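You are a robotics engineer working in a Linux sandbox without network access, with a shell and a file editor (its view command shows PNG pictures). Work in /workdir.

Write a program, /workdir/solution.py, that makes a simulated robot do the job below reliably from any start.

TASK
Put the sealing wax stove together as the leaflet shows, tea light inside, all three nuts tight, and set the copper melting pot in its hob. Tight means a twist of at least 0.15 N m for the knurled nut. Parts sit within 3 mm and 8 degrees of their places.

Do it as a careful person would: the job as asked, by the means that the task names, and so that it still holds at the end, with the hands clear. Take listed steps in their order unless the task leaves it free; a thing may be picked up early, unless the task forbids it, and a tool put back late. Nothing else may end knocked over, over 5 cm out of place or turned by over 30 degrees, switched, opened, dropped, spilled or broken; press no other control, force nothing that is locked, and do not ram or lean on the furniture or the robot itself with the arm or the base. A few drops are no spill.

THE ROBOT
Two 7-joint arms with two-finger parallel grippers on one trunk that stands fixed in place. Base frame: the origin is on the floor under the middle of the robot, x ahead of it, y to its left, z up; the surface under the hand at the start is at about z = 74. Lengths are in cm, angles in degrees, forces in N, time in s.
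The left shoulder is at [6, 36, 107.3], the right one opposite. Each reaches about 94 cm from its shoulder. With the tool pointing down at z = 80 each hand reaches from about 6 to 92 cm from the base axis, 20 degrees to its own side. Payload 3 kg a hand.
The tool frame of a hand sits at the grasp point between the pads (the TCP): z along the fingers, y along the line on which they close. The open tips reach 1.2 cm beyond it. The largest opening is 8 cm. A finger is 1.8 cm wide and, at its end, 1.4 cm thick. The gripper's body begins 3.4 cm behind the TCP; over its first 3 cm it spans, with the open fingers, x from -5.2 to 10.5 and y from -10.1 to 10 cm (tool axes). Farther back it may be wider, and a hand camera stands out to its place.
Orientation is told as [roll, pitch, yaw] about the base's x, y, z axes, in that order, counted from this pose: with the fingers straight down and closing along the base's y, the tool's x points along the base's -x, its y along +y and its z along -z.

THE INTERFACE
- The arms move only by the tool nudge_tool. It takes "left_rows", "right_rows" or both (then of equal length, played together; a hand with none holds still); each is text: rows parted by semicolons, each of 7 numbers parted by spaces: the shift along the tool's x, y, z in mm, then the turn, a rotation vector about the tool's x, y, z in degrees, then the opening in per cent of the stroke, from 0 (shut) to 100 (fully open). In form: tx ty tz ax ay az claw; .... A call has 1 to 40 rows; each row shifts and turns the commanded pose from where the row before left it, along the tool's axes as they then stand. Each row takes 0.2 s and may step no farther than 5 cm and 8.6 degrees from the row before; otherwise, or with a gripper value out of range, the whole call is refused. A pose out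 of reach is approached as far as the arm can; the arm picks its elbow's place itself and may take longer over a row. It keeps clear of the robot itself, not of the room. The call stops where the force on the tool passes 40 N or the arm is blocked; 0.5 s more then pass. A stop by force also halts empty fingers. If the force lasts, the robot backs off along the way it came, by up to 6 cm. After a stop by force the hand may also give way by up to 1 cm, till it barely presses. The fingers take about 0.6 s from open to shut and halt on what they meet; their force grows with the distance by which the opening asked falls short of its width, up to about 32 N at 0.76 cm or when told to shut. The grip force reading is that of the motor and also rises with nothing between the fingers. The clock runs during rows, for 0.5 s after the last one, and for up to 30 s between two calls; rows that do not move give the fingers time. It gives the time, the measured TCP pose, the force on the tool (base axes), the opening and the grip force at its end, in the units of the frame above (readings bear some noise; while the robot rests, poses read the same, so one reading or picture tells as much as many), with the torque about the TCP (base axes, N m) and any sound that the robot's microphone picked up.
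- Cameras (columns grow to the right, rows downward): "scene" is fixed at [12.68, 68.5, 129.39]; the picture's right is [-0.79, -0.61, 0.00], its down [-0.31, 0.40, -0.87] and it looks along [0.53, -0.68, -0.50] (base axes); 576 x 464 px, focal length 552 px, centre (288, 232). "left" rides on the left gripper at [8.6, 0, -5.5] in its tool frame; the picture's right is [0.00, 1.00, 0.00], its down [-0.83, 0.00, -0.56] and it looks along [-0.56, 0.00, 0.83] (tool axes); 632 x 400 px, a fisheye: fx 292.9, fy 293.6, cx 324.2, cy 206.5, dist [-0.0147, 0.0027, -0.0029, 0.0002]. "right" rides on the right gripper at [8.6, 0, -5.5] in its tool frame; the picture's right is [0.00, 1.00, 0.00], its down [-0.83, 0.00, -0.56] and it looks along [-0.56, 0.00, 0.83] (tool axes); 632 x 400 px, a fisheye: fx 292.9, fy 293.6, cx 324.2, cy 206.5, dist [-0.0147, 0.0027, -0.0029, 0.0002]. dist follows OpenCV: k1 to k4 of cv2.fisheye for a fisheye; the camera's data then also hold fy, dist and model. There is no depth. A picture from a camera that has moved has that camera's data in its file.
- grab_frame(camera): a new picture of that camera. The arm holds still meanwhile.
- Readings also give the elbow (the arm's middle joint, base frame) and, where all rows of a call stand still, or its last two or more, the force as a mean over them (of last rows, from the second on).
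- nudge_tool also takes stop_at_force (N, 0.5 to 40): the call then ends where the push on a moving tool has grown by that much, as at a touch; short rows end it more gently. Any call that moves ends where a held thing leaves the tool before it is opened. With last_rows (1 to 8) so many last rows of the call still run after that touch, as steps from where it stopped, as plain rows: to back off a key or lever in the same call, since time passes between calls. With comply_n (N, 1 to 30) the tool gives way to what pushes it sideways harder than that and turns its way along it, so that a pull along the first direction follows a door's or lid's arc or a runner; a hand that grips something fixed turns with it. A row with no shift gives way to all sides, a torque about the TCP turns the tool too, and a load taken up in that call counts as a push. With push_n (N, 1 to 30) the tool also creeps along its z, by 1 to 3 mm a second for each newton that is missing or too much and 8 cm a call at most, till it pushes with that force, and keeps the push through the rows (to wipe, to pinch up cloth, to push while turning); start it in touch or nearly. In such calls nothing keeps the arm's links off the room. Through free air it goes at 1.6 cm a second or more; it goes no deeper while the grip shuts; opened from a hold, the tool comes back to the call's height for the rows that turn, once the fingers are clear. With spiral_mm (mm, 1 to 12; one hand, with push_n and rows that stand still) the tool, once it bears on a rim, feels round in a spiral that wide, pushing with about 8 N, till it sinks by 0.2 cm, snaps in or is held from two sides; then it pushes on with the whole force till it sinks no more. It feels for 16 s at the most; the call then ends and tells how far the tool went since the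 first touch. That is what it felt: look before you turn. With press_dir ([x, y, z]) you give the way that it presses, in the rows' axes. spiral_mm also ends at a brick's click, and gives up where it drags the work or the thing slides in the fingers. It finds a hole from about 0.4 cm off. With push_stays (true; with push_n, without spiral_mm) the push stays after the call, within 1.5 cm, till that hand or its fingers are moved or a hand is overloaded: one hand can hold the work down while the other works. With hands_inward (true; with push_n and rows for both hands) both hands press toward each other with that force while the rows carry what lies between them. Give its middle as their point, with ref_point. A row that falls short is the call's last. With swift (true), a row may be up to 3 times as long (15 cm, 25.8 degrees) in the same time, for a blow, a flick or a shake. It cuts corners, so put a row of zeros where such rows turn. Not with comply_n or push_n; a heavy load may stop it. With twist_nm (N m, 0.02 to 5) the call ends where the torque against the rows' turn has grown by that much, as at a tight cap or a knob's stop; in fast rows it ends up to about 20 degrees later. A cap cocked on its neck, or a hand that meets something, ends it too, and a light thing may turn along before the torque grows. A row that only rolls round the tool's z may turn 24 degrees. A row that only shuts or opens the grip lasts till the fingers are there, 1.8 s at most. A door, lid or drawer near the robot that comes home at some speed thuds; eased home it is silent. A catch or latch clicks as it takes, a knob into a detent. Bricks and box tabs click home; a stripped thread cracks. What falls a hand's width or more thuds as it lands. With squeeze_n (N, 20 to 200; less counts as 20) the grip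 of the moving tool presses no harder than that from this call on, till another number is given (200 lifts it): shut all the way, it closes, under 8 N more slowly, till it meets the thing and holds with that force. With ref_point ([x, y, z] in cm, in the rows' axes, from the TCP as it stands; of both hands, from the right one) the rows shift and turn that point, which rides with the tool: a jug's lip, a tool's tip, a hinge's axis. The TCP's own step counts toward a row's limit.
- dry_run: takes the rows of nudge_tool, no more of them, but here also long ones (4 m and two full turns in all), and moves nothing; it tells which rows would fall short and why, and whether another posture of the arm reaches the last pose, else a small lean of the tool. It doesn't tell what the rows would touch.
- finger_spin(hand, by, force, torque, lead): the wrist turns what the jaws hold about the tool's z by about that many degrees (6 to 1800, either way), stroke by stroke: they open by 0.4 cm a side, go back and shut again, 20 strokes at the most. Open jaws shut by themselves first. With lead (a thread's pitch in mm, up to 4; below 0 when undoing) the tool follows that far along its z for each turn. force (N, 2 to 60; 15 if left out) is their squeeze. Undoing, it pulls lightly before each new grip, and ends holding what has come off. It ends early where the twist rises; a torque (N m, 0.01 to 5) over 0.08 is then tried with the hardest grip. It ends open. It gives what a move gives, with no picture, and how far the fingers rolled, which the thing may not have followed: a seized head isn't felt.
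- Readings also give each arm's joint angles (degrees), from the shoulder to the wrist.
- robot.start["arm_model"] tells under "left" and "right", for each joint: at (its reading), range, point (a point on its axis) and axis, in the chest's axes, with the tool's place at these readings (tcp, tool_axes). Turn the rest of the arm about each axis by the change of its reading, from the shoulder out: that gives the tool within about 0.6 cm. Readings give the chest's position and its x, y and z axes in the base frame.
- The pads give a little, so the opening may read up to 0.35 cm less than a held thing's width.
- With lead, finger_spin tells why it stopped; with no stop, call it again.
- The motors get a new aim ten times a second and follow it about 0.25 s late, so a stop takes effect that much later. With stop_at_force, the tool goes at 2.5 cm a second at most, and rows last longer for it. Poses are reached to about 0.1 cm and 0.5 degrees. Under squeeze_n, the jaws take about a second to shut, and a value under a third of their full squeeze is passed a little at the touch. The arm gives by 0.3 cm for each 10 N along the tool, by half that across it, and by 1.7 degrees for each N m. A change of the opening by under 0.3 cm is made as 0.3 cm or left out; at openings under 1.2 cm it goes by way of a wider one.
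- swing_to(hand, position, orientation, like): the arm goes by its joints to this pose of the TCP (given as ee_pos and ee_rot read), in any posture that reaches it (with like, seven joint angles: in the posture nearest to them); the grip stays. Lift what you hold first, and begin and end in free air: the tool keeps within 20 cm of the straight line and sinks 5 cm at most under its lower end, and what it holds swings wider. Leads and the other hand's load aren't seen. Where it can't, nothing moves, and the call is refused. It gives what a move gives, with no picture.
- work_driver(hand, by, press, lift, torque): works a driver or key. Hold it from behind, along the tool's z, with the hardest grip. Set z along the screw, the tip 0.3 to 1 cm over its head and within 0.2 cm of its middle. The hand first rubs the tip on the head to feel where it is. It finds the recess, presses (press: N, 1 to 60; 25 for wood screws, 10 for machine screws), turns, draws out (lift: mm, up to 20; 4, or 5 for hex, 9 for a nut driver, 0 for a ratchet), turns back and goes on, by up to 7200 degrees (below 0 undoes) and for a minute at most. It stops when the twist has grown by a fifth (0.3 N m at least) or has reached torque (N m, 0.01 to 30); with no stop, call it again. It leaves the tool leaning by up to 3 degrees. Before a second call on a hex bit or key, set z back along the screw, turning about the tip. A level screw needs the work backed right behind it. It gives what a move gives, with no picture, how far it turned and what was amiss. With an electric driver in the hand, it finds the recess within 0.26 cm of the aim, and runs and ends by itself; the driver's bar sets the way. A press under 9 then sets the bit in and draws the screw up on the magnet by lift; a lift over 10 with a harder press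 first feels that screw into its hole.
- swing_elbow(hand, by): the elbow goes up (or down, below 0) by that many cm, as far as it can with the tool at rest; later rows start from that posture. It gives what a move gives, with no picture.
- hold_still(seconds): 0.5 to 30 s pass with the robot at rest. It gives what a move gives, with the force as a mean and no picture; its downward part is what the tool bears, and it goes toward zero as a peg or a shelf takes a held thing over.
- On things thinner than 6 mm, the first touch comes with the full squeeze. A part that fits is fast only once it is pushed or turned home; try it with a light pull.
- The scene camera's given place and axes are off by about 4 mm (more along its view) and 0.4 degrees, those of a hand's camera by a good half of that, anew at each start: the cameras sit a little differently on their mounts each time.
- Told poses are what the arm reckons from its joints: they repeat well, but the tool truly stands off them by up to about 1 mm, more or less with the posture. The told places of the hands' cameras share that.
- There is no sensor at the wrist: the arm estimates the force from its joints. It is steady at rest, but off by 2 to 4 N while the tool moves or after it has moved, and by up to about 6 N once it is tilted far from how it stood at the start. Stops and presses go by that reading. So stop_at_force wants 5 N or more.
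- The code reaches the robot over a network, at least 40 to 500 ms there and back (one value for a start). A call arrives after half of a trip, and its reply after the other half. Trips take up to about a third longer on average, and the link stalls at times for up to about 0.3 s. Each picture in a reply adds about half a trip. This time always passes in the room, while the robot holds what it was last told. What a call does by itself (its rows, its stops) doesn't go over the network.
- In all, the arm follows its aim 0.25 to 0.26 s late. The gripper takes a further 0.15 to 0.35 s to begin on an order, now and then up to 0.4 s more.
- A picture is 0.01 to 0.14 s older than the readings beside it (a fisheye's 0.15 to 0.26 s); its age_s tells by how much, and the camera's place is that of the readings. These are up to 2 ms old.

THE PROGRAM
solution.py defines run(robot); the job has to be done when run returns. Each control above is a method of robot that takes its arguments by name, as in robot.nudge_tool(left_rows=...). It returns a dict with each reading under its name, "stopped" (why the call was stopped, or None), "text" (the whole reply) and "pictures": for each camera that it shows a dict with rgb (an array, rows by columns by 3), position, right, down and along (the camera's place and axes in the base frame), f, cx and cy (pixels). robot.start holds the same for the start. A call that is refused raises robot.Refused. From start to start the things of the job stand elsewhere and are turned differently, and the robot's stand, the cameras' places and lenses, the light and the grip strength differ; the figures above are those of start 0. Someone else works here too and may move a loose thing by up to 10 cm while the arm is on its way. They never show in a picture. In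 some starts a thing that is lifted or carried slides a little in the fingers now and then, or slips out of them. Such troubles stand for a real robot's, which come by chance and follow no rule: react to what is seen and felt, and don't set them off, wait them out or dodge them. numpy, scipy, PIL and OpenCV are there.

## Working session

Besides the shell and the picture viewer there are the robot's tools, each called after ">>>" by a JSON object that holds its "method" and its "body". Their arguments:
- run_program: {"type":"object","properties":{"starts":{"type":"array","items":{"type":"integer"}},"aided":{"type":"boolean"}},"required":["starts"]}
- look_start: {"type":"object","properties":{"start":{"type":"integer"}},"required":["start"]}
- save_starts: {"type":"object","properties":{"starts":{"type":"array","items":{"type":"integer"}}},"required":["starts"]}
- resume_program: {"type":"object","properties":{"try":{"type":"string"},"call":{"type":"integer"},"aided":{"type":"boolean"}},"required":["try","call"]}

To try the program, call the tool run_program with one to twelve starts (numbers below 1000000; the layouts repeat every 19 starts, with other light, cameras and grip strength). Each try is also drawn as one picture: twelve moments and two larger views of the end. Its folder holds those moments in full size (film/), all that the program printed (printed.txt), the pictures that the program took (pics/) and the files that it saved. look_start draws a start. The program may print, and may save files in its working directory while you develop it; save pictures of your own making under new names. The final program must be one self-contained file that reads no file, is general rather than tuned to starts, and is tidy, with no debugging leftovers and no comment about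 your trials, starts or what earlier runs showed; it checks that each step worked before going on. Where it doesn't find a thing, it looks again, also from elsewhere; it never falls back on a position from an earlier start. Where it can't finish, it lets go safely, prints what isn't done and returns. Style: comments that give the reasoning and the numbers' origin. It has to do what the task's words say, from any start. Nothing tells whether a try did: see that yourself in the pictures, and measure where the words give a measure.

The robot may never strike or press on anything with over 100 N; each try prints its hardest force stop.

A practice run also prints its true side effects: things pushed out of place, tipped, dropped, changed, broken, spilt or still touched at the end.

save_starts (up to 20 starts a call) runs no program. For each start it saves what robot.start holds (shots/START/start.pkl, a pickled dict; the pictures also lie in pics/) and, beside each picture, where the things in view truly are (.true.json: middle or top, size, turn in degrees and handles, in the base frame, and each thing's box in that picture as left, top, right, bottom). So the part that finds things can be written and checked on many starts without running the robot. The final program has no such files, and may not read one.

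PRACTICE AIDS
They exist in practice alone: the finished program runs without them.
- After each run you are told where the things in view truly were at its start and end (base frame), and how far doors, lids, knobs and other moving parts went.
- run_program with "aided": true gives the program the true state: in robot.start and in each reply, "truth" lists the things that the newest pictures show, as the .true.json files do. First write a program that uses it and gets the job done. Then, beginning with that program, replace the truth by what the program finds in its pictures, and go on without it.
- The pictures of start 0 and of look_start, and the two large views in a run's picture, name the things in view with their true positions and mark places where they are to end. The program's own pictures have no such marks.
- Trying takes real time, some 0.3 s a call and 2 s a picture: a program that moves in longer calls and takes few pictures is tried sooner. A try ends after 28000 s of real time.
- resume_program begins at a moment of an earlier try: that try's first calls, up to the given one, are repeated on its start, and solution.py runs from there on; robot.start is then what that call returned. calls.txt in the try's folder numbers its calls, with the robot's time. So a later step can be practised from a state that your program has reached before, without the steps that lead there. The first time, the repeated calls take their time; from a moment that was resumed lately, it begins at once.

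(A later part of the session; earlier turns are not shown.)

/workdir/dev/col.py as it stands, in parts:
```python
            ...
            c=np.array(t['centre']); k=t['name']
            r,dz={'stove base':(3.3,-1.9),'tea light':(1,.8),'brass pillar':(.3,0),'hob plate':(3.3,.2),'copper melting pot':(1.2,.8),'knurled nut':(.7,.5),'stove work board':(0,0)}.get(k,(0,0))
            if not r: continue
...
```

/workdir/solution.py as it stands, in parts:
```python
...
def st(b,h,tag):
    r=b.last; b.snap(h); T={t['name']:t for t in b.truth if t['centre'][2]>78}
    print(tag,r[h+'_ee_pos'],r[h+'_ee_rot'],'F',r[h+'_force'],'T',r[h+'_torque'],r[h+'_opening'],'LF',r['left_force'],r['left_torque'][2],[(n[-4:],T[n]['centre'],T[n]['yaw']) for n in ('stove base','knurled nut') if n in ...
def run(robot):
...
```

View /workdir/pics/a.png

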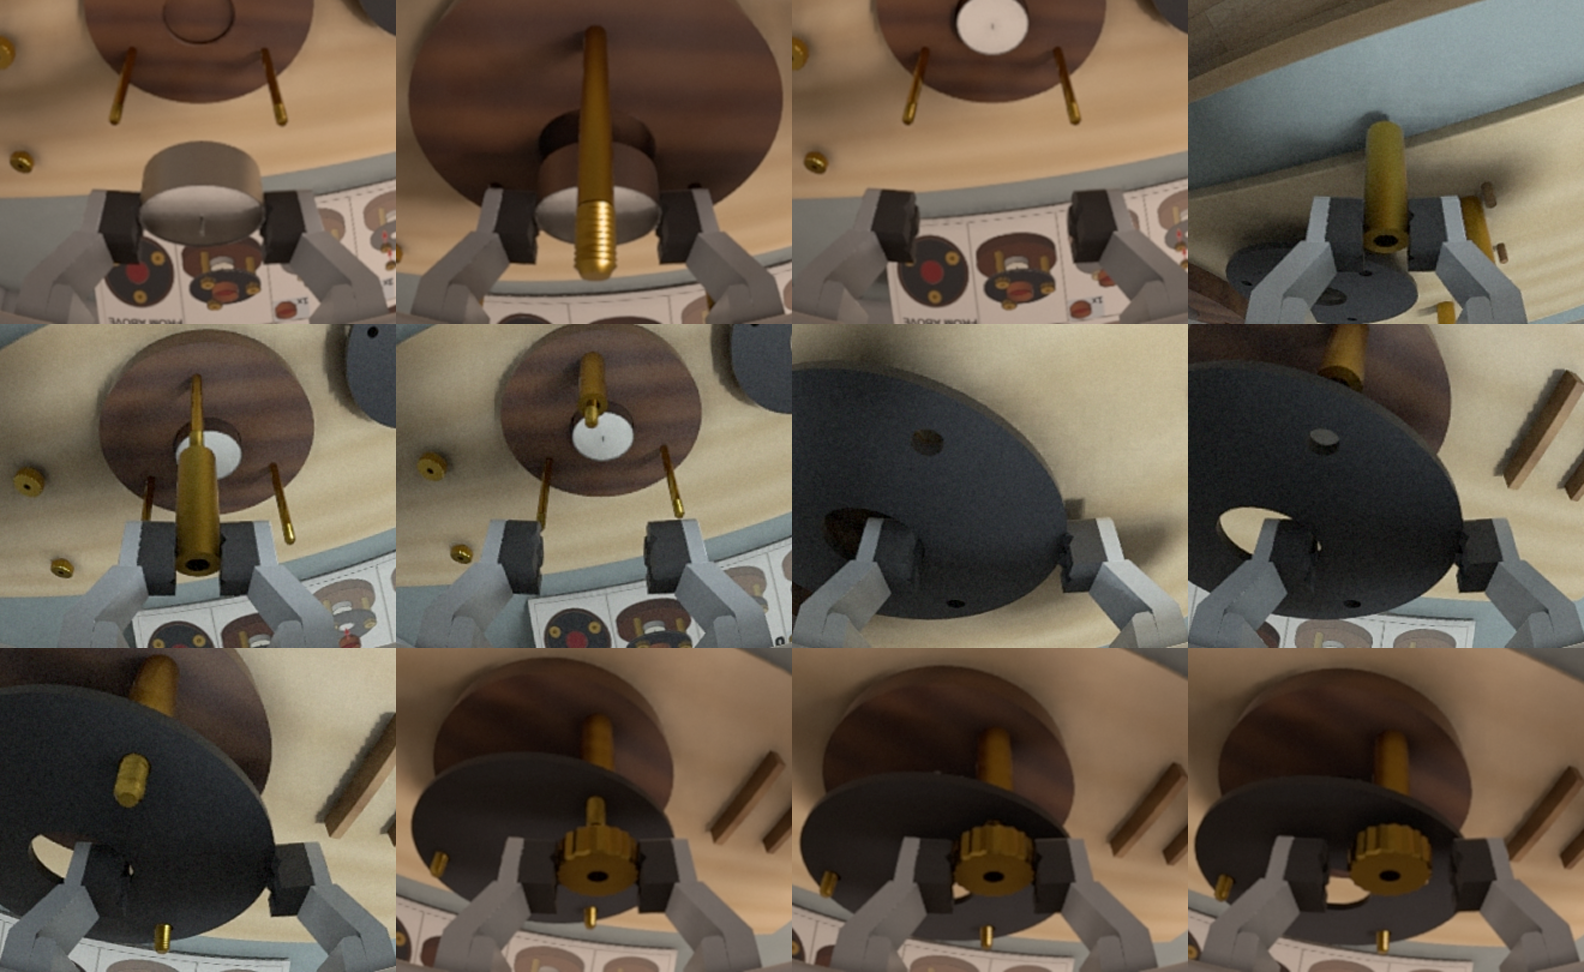

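```bash
mkdir -p /workdir/src && cd /workdir && cat > src/a_head.py <<'E'
"""Builds the sealing wax stove: base, tea light, three pillars, hob plate, three nuts, pot.

Every part is a set of coaxial or parallel drums. The hand cameras find the parts by their
colour and then fit the drums' outlines to the edges in the pictures, which gives places to
about half a millimetre. The same fit watches a part while it is held and checks it once it
is seated. Lengths are in cm, angles in degrees, forces in N, all in the robot's base frame.
"""
from collections import namedtuple

import cv2
import numpy as np
from scipy.ndimage import gaussian_filter1d, maximum_filter
from scipy.spatial.transform import Rotation

UP = np.array([0.0, 0.0, 1.0])
TABLE = 74.0                # given with the task
BOARD = TABLE + 0.9         # top of the pine work board


class Mishap(Exception):
    """A step did not come off; it may be tried again after a new look."""


class GiveUp(Exception):
    """A step has failed too often."""


# ---------------------------------------------------------------- geometry

def unit(v):
    return v / np.maximum(np.linalg.norm(v, axis=-1, keepdims=True), 1e-9)


def heading(angle):
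    """Level unit vector(s) at this angle from the base's x."""
    a = np.radians(angle)
    return np.stack([np.cos(a), np.sin(a), np.zeros_like(a)], -1)


def bearing(v):
    return np.degrees(np.arctan2(v[1], v[0]))


def span(a, b):
    """Distance in plan view."""
    return np.hypot(a[..., 0] - b[..., 0], a[..., 1] - b[..., 1])


def at_height(p, z):
    return np.array([p[0], p[1], z], float)


def nearest(angle, wanted, period=360):
    """The angle, give or take whole periods, that lies nearest to the wanted one."""
    return angle + period * np.round((wanted - angle) / period)


def rotation(vector):
    """Matrix of a rotation vector in radians."""
    return Rotation.from_rotvec(vector).as_matrix()


def about_z(angle):
    return rotation(np.radians(angle) * UP)


FINGERS_DOWN = np.diag([-1.0, 1.0, -1.0])


def tool_axes(rpy):
    """Columns are the tool's axes, for roll, pitch and yaw as the robot tells them."""
    return Rotation.from_euler("xyz", rpy, degrees=True).as_matrix() @ FINGERS_DOWN


def tool_angles(axes):
    return Rotation.from_matrix(axes @ FINGERS_DOWN).as_euler("xyz", degrees=True)

E
cat > src/c_arm.py <<'E'

# ---------------------------------------------------------------- the arms

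STROKE = 8.0                # largest opening
TRAVEL = 91.0               # TCP height at which a held pillar clears the stove with its nuts


class Arm:
    """One arm. All moves start from the measured pose, so a stop needs no bookkeeping."""

    def __init__(self, robot, side, readings):
        self.robot, self.side, self.readings = robot, side, readings
        self.sign = 1 if side == "left" else -1
        self.shoulder = np.array([6.0, 36.0 * self.sign, 107.3])
        self.home = np.array([58.0, 33.0 * self.sign - 3.0, 102.0])
        self.claw = 100.0
        self.camera = Camera()

    def reading(self, name):
        return np.array(self.readings[f"{self.side}_{name}"], float)

    @property
    def pos(self):
        return self.reading("ee_pos")

    @property
    def rpy(self):
        return self.unwound(self.pos, self.reading("ee_rot"))

    @property
    def axes(self):
        return tool_axes(self.reading("ee_rot"))

    @property
    def opening(self):
        return float(self.reading("opening"))

    def mid_yaw(self, p):
        """Middle of the last joint's range, which runs from -209 to 119 from the arm's plane."""
        return bearing(p - self.shoulder) - 45 * self.sign

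    def unwound(self, p, rpy):
        return np.array([rpy[0], rpy[1], nearest(rpy[2], self.mid_yaw(p))])

    def slack(self, p, rpy):
        """By how much the pose lies within reach.

        In the arm's model the last joint's axis passes 8.8 beside the wrist, 20.7 behind the
        TCP, and the stretched arm holds the wrist 71.9 from the shoulder.
        """
        if abs(self.unwound(p, rpy)[2] - self.mid_yaw(p)) > 145:
            return -1.0
        z = tool_axes(rpy)[:, 2]
        d = p - 20.7 * z - self.shoulder
        return 71.9 - np.hypot(d @ z, np.linalg.norm(d - (d @ z) * z) - 8.8)

    def send(self, rows, **options):
        """Plays rows of shift (cm), turn and opening; tells whether the call was stopped."""
        for first in range(0, len(rows), 40):
            text = "; ".join(
                " ".join(f"{v:.3f}" for v in (*(10 * np.array(row[:3])), *row[3:]))
                for row in rows[first:first + 40])
            reply = self.robot.nudge_tool(**{f"{self.side}_rows": text}, **options)
            self.readings.update(reply)
            if reply["stopped"]:
                if "left the tool" in reply["stopped"]:
                    raise Mishap("the part slipped out of the fingers")
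                return True
        return False

    def rest(self, rows=1):
        return [[0, 0, 0, 0, 0, 0, self.claw]] * rows

    def rows_along(self, waypoints, step):
        """Rows for straight legs that start and end gently."""
        rows, p, rpy = [], self.pos, self.rpy
        for goal, goal_rpy in waypoints:
            goal_rpy = self.unwound(goal, goal_rpy)
            size = max(np.linalg.norm(goal - p) / step, np.linalg.norm(goal_rpy - rpy) / 8.0)
            shares = np.ones(int(np.ceil(size)) + 1) if size > 1 else np.ones(1)
            shares[[0, -1]] = 0.5
            start, start_rpy = p, rpy
            for share in np.cumsum(shares) / shares.sum():
                q, q_rpy = start + share * (goal - start), start_rpy + share * (goal_rpy - start_rpy)
                axes = tool_axes(rpy)
                turn = Rotation.from_matrix(axes.T @ tool_axes(q_rpy)).as_rotvec(degrees=True)
                rows.append([*(axes.T @ (q - p)), *turn, self.claw])
                p, rpy = q, q_rpy
        return rows

    def move(self, p, rpy=None, via=(), step=4.0, exact=False):
        """Goes through free air. An exact move takes out what the servos leave over."""
        rpy = self.rpy if rpy is None else rpy
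        for _ in range(3):
            if self.send(self.rows_along([*via, (p, rpy)], step) + self.rest()):
                raise Mishap("the hand met something on its way")
            via, miss = (), np.linalg.norm(self.pos - p)
            if miss < (0.035 if exact else 0.4):
                return
        if miss > 0.4:
            raise Mishap("the hand did not get to its place")

    def travel(self, p, rpy, height=TRAVEL, exact=False):
        """Goes up, across and down."""
        via = []
        if self.pos[2] < height - 0.5:
            via.append((at_height(self.pos, height), self.rpy))
        if p[2] < height - 0.5:
            via.append((at_height(p, height), rpy))
        self.move(p, rpy, via, exact=exact)

    def feel(self, p, rpy=None, step=0.5, force=6.0):
        """Goes slowly toward p; tells whether it met something first."""
        rpy = self.rpy if rpy is None else rpy
        return self.send(self.rows_along([(p, rpy)], step), stop_at_force=force)

    def open(self, width):
        self.claw = min(100.0, 100.0 * width / STROKE)
        self.send(self.rest())

    def shut(self, squeeze=200):
        self.claw = 0.0
        self.send(self.rest(), squeeze_n=squeeze)

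    def look(self):
        picture = self.robot.grab_frame(camera=self.side)["pictures"][self.side]
        return View(picture, self.camera, self.pos, self.axes, self.opening)

    def viewpoint(self, target, yaw, distance, angle=30.0):
        """A pose whose camera sees the target from this far, so many degrees off the fingers' way.

        The hand leans no more than its reach asks for.
        """
        ray = np.array([-np.sin(np.radians(angle)), 0.0, np.cos(np.radians(angle))])
        for pitch in (0, -8, -16, -24):
            rpy = np.array([0.0, pitch, yaw])
            p = target - tool_axes(rpy) @ (LENS + distance * ray)
            p[2] = max(p[2], 87.0)      # the fingertips stay over the stove
            if self.slack(p, rpy) > 1.0:
                return p, rpy
        return None

E
cat > dev/collect.py <<'E'
import pickle
LENS=np.array([8.6,0,-5.5])
class Camera: pass
LOG=[];TAG=['']
class View:
    def __init__(s,pic,cam,pos,axes,op): LOG.append(dict(tag=TAG[0],pic=pic,side=cam.side,pos=pos,axes=axes,op=op,truth=TR[0]))
TR=[None]
class Spy:
    def __init__(s,r): s.r=r
    def __getattr__(s,n): return getattr(s.r,n)
    def grab_frame(s,**k):
        r=s.r.grab_frame(**k); TR[0]=r.get('truth'); return r
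def run(robot):
    rd=dict(robot.start); T0=rd['truth']; robot=Spy(robot)
    L,R=Arm(robot,'left',rd),Arm(robot,'right',rd); L.camera.side='left'; R.camera.side='right'
    TAG[0]='survey'
    for a,y in ((L,30),(R,-14),(R,-36),(L,8)):
        a.travel(np.array([58,y,102.]),np.zeros(3)); a.look()
    def true(): 
        d={}
        for e in LOG:
            for n in {t['name'] for t in e['truth']}:
                x=[t for t in e['truth'] if t['name']==n]
                if len(x)>=len(d.get(n,[])): d[n]=x
        return d
    for a,o in ((L,R),(R,L)):
        if span(o.pos,o.home)>1: o.travel(o.home,np.zeros(3))
        b=at_height(true()['stove base'][0]['centre'],78); TAG[0]='calib'
        az=bearing(b-a.shoulder)
        for dy,d,an in ((80,19,25),(25,25,40),(-30,17,30),(-90,22,20)):
            v=a.viewpoint(b,az+dy*a.sign,d,an)
            if v: a.travel(*v,height=88); a.look()
            else: print('no view',dy)
        for n,ts in true().items():
            if n in('stove base','stove work board','folding board'): continue
            for t in ts:
                c=np.array(t['centre']); 
                if (c[1]>-4)!=(a is L): continue
                TAG[0]=n+' %.1f %.1f'%tuple(c[:2]); az=bearing(c-a.shoulder)
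                for dy in (-40,40):
                    v=a.viewpoint(c,az+dy,18)
                    if v:
                        try: a.travel(*v,height=88); a.look()
                        except Mishap as e: print(e,v,a.pos,a.rpy)
                    else: print('no view',n,c,dy)
    print('time',rd['time'],len(LOG))
    pickle.dump(LOG,open('log.pkl','wb'))
E
cat src/a_head.py src/c_arm.py dev/collect.py > solution.py; python -c "import solution"
```

```text
(no output)
```

>>> {"method": "run_program", "body": {"starts": [0,4,12,15,18,1,10,7], "aided": true}}

```text
start 0: the program ran to its end; ended at 111 s after 61 calls; force stops 0; side effects: none; picture: runs/012_start0/film.png
truly, at the start (base frame, cm): stove base middle [72.6, 2.4, 79.0], turned 97.0 degrees; tea light middle [55.0, -32.3, 75.5], turned -132.0 degrees; brass pillar middle [76.3, 22.8, 77.2], turned -6.0 degrees; brass pillar middle [61.6, 5.4, 77.2], turned 179.0 degrees; brass pillar middle [57.6, 37.5, 77.2], turned -109.0 degrees; hob plate middle [63.1, 19.1, 76.5], turned -89.0 degrees; copper melting pot middle [59.7, -17.8, 76.2], turned -150.0 degrees; knurled nut middle [67.6, -10.2, 75.6], turned -79.0 degrees; knurled nut middle [61.0, -30.1, 75.6], turned -116.0 degrees; knurled nut middle [75.3, -28.0, 75.6], turned -55.0 degrees; stove work board middle [69.5, 1.2, 75.1], turned -89.0 degrees
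truly, at the end (base frame, cm): stove base middle [72.6, 2.4, 79.0], turned 97.0 degrees; tea light middle [55.0, -32.3, 75.5], turned -132.0 degrees; brass pillar middle [76.3, 22.8, 77.2], turned -6.0 degrees; brass pillar middle [61.6, 5.4, 77.2], turned 179.0 degrees; brass pillar middle [57.6, 37.5, 77.2], turned -109.0 degrees; hob plate middle [63.1, 19.1, 76.5], turned -89.0 degrees; copper melting pot middle [59.7, -17.8, 76.2], turned -150.0 degrees; knurled nut middle [67.6, -10.2, 75.6], turned -79.0 degrees; knurled nut middle [61.0, -30.1, 75.6], turned -116.0 degrees; knurled nut middle [75.3, -28.0, 75.6], turned -55.0 degrees; stove work board middle [69.5, 1.2, 75.1], turned -89.0 degrees
no view stove leaflet [101.7  12.7  87.3] -40
no view stove leaflet [101.7  12.7  87.3] 40
time 110.9 30

start 4: the program ran to its end; ended at 124 s after 61 calls; force stops 0; side effects: none; picture: runs/012_start4/film.png
truly, at the start (base frame, cm): stove base middle [67.8, -5.6, 79.0], turned 38.0 degrees; tea light middle [75.2, -37.5, 75.7], turned -121.0 degrees; brass pillar middle [66.4, 28.7, 77.2], turned -155.0 degrees; brass pillar middle [78.8, 11.0, 77.2], turned -93.0 degrees; brass pillar middle [60.4, 26.5, 77.2], turned 101.0 degrees; hob plate middle [63.0, 12.0, 76.5], turned -90.0 degrees; copper melting pot middle [62.6, -41.0, 76.2], turned -63.0 degrees; knurled nut middle [79.5, -19.4, 75.6], turned -92.0 degrees; knurled nut middle [53.8, -36.3, 75.1], turned 14.0 degrees; knurled nut middle [62.1, -26.7, 75.6], turned -3.0 degrees; stove work board middle [69.0, -6.0, 75.1], turned -90.0 degrees
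truly, at the end (base frame, cm): stove base middle [67.8, -5.6, 79.0], turned 38.0 degrees; tea light middle [75.2, -37.5, 75.7], turned -121.0 degrees; brass pillar middle [66.4, 28.7, 77.2], turned -155.0 degrees; brass pillar middle [78.8, 11.0, 77.2], turned -93.0 degrees; brass pillar middle [60.4, 26.5, 77.2], turned 101.0 degrees; hob plate middle [63.0, 12.0, 76.5], turned -90.0 degrees; copper melting pot middle [62.6, -41.0, 76.2], turned -63.0 degrees; knurled nut middle [79.5, -19.4, 75.6], turned -92.0 degrees; knurled nut middle [53.8, -36.3, 75.1], turned 14.0 degrees; knurled nut middle [62.1, -26.7, 75.6], turned -3.0 degrees; stove work board middle [69.0, -6.0, 75.1], turned -90.0 degrees
no view stove leaflet [100.9  -0.4  87.3] -40
no view stove leaflet [100.9  -0.4  87.3] 40
time 123.4 30

start 12: the program ran to its end; ended at 95 s after 55 calls; force stops 0; side effects: none; picture: runs/012_start12/film.png
truly, at the start (base frame, cm): stove base middle [78.4, -0.4, 79.0], turned 5.0 degrees; tea light middle [67.5, -30.0, 75.7], turned 149.0 degrees; brass pillar middle [73.0, 33.4, 77.2], turned -171.0 degrees; brass pillar middle [69.1, -1.6, 77.2], turned -94.0 degrees; brass pillar middle [78.0, 20.0, 77.2], turned 119.0 degrees; hob plate middle [68.8, 20.5, 76.5], turned -90.0 degrees; copper melting pot middle [77.9, -32.3, 76.2], turned -2.0 degrees; knurled nut middle [81.3, 12.2, 75.6], turned -90.0 degrees; knurled nut middle [59.5, -24.3, 75.1], turned -106.0 degrees; knurled nut middle [59.5, -16.1, 75.1], turned 52.0 degrees; stove work board middle [74.8, 2.5, 75.1], turned -90.0 degrees; folding board middle [80.0, 15.0, 67.8], turned -90.0 degrees
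truly, at the end (base frame, cm): stove base middle [78.4, -0.4, 79.0], turned 5.0 degrees; tea light middle [67.5, -30.0, 75.7], turned 149.0 degrees; brass pillar middle [73.0, 33.4, 77.2], turned -171.0 degrees; brass pillar middle [69.1, -1.6, 77.2], turned -94.0 degrees; brass pillar middle [78.0, 20.0, 77.2], turned 119.0 degrees; hob plate middle [68.8, 20.5, 76.5], turned -90.0 degrees; copper melting pot middle [77.9, -32.3, 76.2], turned -2.0 degrees; knurled nut middle [81.3, 12.2, 75.6], turned -90.0 degrees; knurled nut middle [59.5, -24.3, 75.1], turned -106.0 degrees; knurled nut middle [59.5, -16.1, 75.1], turned 52.0 degrees; stove work board middle [74.8, 2.5, 75.1], turned -90.0 degrees; stove leaflet middle [106.8, -5.1, 87.3], turned -73.0 degrees; folding board middle [80.0, 15.0, 67.8], turned -90.0 degrees
no view 80
no view -90
no view -90
no view stove leaflet [106.8  -5.1  87.3] -40
no view stove leaflet [106.8  -5.1  87.3] 40
time 94.9 27

start 15: the program ran to its end; ended at 115 s after 61 calls; force stops 0; side effects: none; picture: runs/012_start15/film.png
truly, at the start (base frame, cm): stove base middle [72.8, 3.9, 79.0], turned 13.0 degrees; tea light middle [54.4, -20.1, 75.5], turned -90.0 degrees; brass pillar middle [54.2, 32.0, 77.2], turned 90.0 degrees; brass pillar middle [57.7, 2.8, 77.2], turned 126.0 degrees; brass pillar middle [71.9, 14.4, 77.2], turned -143.0 degrees; hob plate middle [62.5, 18.6, 76.5], turned -89.0 degrees; copper melting pot middle [61.4, -25.6, 76.2], turned -162.0 degrees; knurled nut middle [71.7, -9.2, 75.6], turned 164.0 degrees; knurled nut middle [78.5, -16.2, 75.6], turned -41.0 degrees; knurled nut middle [77.5, -26.0, 75.6], turned -28.0 degrees; stove work board middle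 [68.9, 0.8, 75.1], turned -89.0 degrees
truly, at the end (base frame, cm): stove base middle [72.8, 3.9, 79.0], turned 13.0 degrees; tea light middle [54.4, -20.1, 75.5], turned -90.0 degrees; brass pillar middle [54.2, 32.0, 77.2], turned 90.0 degrees; brass pillar middle [57.7, 2.8, 77.2], turned 126.0 degrees; brass pillar middle [71.9, 14.4, 77.2], turned -143.0 degrees; hob plate middle [62.5, 18.6, 76.5], turned -89.0 degrees; copper melting pot middle [61.4, -25.6, 76.2], turned -162.0 degrees; knurled nut middle [71.7, -9.2, 75.6], turned 164.0 degrees; knurled nut middle [78.5, -16.2, 75.6], turned -41.0 degrees; knurled nut middle [77.5, -26.0, 75.6], turned -28.0 degrees; stove work board middle [68.9, 0.8, 75.1], turned -89.0 degrees; stove leaflet middle [99.3, -3.7, 87.3], turned -95.0 degrees
no view stove leaflet [99.3 -3.7 87.3] -40
no view stove leaflet [99.3 -3.7 87.3] 40
time 114.0 30

start 18: the program ran to its end; ended at 124 s after 57 calls; force stops 0; side effects: none; picture: runs/012_start18/film.png
truly, at the start (base frame, cm): stove base middle [76.0, -9.6, 79.0], turned -164.0 degrees; tea light middle [75.4, -36.0, 75.7], turned 102.0 degrees; brass pillar middle [51.3, 17.9, 76.3], turned -53.0 degrees; brass pillar middle [80.1, 6.9, 77.2], turned 95.0 degrees; brass pillar middle [67.3, 26.3, 77.2], turned 110.0 degrees; hob plate middle [63.1, 10.0, 76.5], turned -90.0 degrees; copper melting pot middle [62.2, -24.4, 76.2], turned 58.0 degrees; knurled nut middle [53.5, 3.1, 74.9], turned 14.0 degrees; knurled nut middle [73.7, -28.6, 75.6], turned -36.0 degrees; knurled nut middle [56.2, -34.3, 75.6], turned -172.0 degrees; stove work board middle [69.2, -8.0, 75.1], turned -90.0 degrees
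truly, at the end (base frame, cm): stove base middle [76.0, -9.6, 79.0], turned -164.0 degrees; tea light middle [75.4, -36.0, 75.7], turned 102.0 degrees; brass pillar middle [51.3, 17.9, 76.3], turned -53.0 degrees; brass pillar middle [80.1, 6.9, 77.2], turned 95.0 degrees; brass pillar middle [67.3, 26.3, 77.2], turned 110.0 degrees; hob plate middle [63.1, 10.0, 76.5], turned -90.0 degrees; copper melting pot middle [62.2, -24.4, 76.2], turned 58.0 degrees; knurled nut middle [53.5, 3.1, 74.9], turned 14.0 degrees; knurled nut middle [73.7, -28.6, 75.6], turned -36.0 degrees; knurled nut middle [56.2, -34.3, 75.6], turned -172.0 degrees; stove work board middle [69.2, -8.0, 75.1], turned -90.0 degrees
no view 80
no view -90
no view stove leaflet [96.6  6.8 87.3] -40
no view stove leaflet [96.6  6.8 87.3] 40
time 123.2 28

start 1: the program ran to its end; ended at 86 s after 53 calls; force stops 0; side effects: none; picture: runs/012_start1/film.png
truly, at the start (base frame, cm): stove base middle [82.7, 0.0, 79.0], turned 61.0 degrees; tea light middle [66.5, -19.4, 75.7], turned -94.0 degrees; brass pillar middle [79.8, 28.4, 77.2], turned 77.0 degrees; brass pillar middle [84.0, 25.5, 77.2], turned -50.0 degrees; brass pillar middle [79.8, 13.7, 77.2], turned -103.0 degrees; hob plate middle [69.5, 22.8, 76.5], turned -94.0 degrees; copper melting pot middle [78.9, -19.0, 76.2], turned -101.0 degrees; knurled nut middle [67.0, -2.6, 75.6], turned 128.0 degrees; knurled nut middle [59.8, -28.0, 75.6], turned 150.0 degrees; knurled nut middle [67.4, -11.9, 75.6], turned -154.0 degrees; stove work board middle [74.3, 4.5, 75.1], turned -94.0 degrees
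truly, at the end (base frame, cm): stove base middle [82.7, 0.0, 79.0], turned 61.0 degrees; tea light middle [66.5, -19.4, 75.7], turned -94.0 degrees; brass pillar middle [79.8, 28.4, 77.2], turned 77.0 degrees; brass pillar middle [84.0, 25.5, 77.2], turned -50.0 degrees; brass pillar middle [79.8, 13.7, 77.2], turned -103.0 degrees; hob plate middle [69.5, 22.8, 76.5], turned -94.0 degrees; copper melting pot middle [78.9, -19.0, 76.2], turned -101.0 degrees; knurled nut middle [67.0, -2.6, 75.6], turned 128.0 degrees; knurled nut middle [59.8, -28.0, 75.6], turned 150.0 degrees; knurled nut middle [67.4, -11.9, 75.6], turned -154.0 degrees; stove work board middle [74.3, 4.5, 75.1], turned -94.0 degrees; stove leaflet middle [105.5, 9.8, 87.3], turned -84.0 degrees
no view 80
no view -90
no view stove leaflet [105.5   9.8  87.3] -40
no view stove leaflet [105.5   9.8  87.3] 40
no view 80
no view -90
time 86.0 26

start 10: the program ran to its end; ended at 129 s after 65 calls; force stops 0; side effects: none; picture: runs/012_start10/film.png
truly, at the start (base frame, cm): stove base middle [56.4, -13.2, 79.0], turned -120.0 degrees; tea light middle [65.4, -42.0, 75.7], turned 45.0 degrees; brass pillar middle [71.2, 17.0, 77.2], turned -76.0 degrees; brass pillar middle [56.5, 20.8, 77.2], turned 70.0 degrees; brass pillar middle [62.9, 20.1, 77.2], turned 63.0 degrees; hob plate middle [61.6, 3.7, 76.5], turned -88.0 degrees; copper melting pot middle [59.1, -47.9, 76.2], turned 169.0 degrees; knurled nut middle [72.2, -5.4, 75.6], turned -138.0 degrees; knurled nut middle [56.8, -39.0, 75.6], turned -49.0 degrees; knurled nut middle [68.7, -49.4, 75.6], turned 25.0 degrees; stove work board middle [68.3, -14.0, 75.1], turned -88.0 degrees
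truly, at the end (base frame, cm): stove base middle [56.4, -13.2, 79.0], turned -120.0 degrees; tea light middle [65.4, -42.0, 75.7], turned 45.0 degrees; brass pillar middle [71.2, 17.0, 77.2], turned -76.0 degrees; brass pillar middle [56.5, 20.8, 77.2], turned 70.0 degrees; brass pillar middle [62.9, 20.1, 77.2], turned 63.0 degrees; hob plate middle [61.6, 3.7, 76.5], turned -88.0 degrees; copper melting pot middle [59.1, -47.9, 76.2], turned 169.0 degrees; knurled nut middle [72.2, -5.4, 75.6], turned -138.0 degrees; knurled nut middle [56.8, -39.0, 75.6], turned -49.0 degrees; knurled nut middle [68.7, -49.4, 75.6], turned 25.0 degrees; stove work board middle [68.3, -14.0, 75.1], turned -88.0 degrees; blue tape gun middle [71.3, 60.7, 76.9], turned 5.0 degrees
truly, parts that move: brown carton back wall turns from 90 (shut) to 0 (open) degrees: 178 at the start, 178 to 178 on the way, 178 at the end; brown carton right wall turns from 90 (shut) to 0 (open) degrees: 2 at the start, 2 to 2 on the way, 2 at the end; brown carton right top flap turns from 90 (shut) to 0 (open) degrees: -0 at the start, -0 to -0 on the way, -0 at the end; brown carton right bottom flap turns from 90 (shut) to 0 (open) degrees: -0 at the start, -0 to -0 on the way, -0 at the end; brown carton back top flap turns from 90 (shut) to 0 (open) degrees: 0 at the start, 0 to 0 on the way, 0 at the end
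time 128.6 32

start 7: the program ran to its end; ended at 115 s after 61 calls; force stops 0; side effects: none; picture: runs/012_start7/film.png
truly, at the start (base frame, cm): stove base middle [67.2, 4.0, 79.0], turned -90.0 degrees; tea light middle [59.8, -12.7, 75.7], turned 153.0 degrees; brass pillar middle [84.1, 11.9, 77.2], turned 110.0 degrees; brass pillar middle [58.6, 29.4, 76.3], turned 156.0 degrees; brass pillar middle [78.5, 32.5, 77.2], turned -105.0 degrees; hob plate middle [68.0, 22.0, 76.5], turned -90.0 degrees; copper melting pot middle [80.3, -25.2, 76.2], turned 61.0 degrees; knurled nut middle [71.0, -5.8, 75.6], turned 65.0 degrees; knurled nut middle [70.9, -27.9, 75.6], turned -168.0 degrees; knurled nut middle [82.5, -18.9, 75.6], turned 117.0 degrees; stove work board middle [74.0, 4.0, 75.1], turned -90.0 degrees
truly, at the end (base frame, cm): stove base middle [67.2, 4.0, 79.0], turned -90.0 degrees; tea light middle [59.8, -12.7, 75.7], turned 153.0 degrees; brass pillar middle [84.1, 11.9, 77.2], turned 110.0 degrees; brass pillar middle [58.6, 29.4, 76.3], turned 156.0 degrees; brass pillar middle [78.5, 32.5, 77.2], turned -105.0 degrees; hob plate middle [68.0, 22.0, 76.5], turned -90.0 degrees; copper melting pot middle [80.3, -25.2, 76.2], turned 61.0 degrees; knurled nut middle [71.0, -5.8, 75.6], turned 65.0 degrees; knurled nut middle [70.9, -27.9, 75.6], turned -168.0 degrees; knurled nut middle [82.5, -18.9, 75.6], turned 117.0 degrees; stove work board middle [74.0, 4.0, 75.1], turned -90.0 degrees; stove leaflet middle [103.3, 12.5, 87.3], turned -94.0 degrees
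no view stove leaflet [103.3  12.5  87.3] -40
no view stove leaflet [103.3  12.5  87.3] 40
time 114.7 30
```

```bash
ls /workdir/runs
```

```text
002_start1
003_start0
004_start5
005_start5
006_start7
007_start3
008_start3
009_start3
010_start3
011_start3
012_start0
012_start1
012_start10
012_start12
012_start15
012_start18
012_start4
012_start7
```

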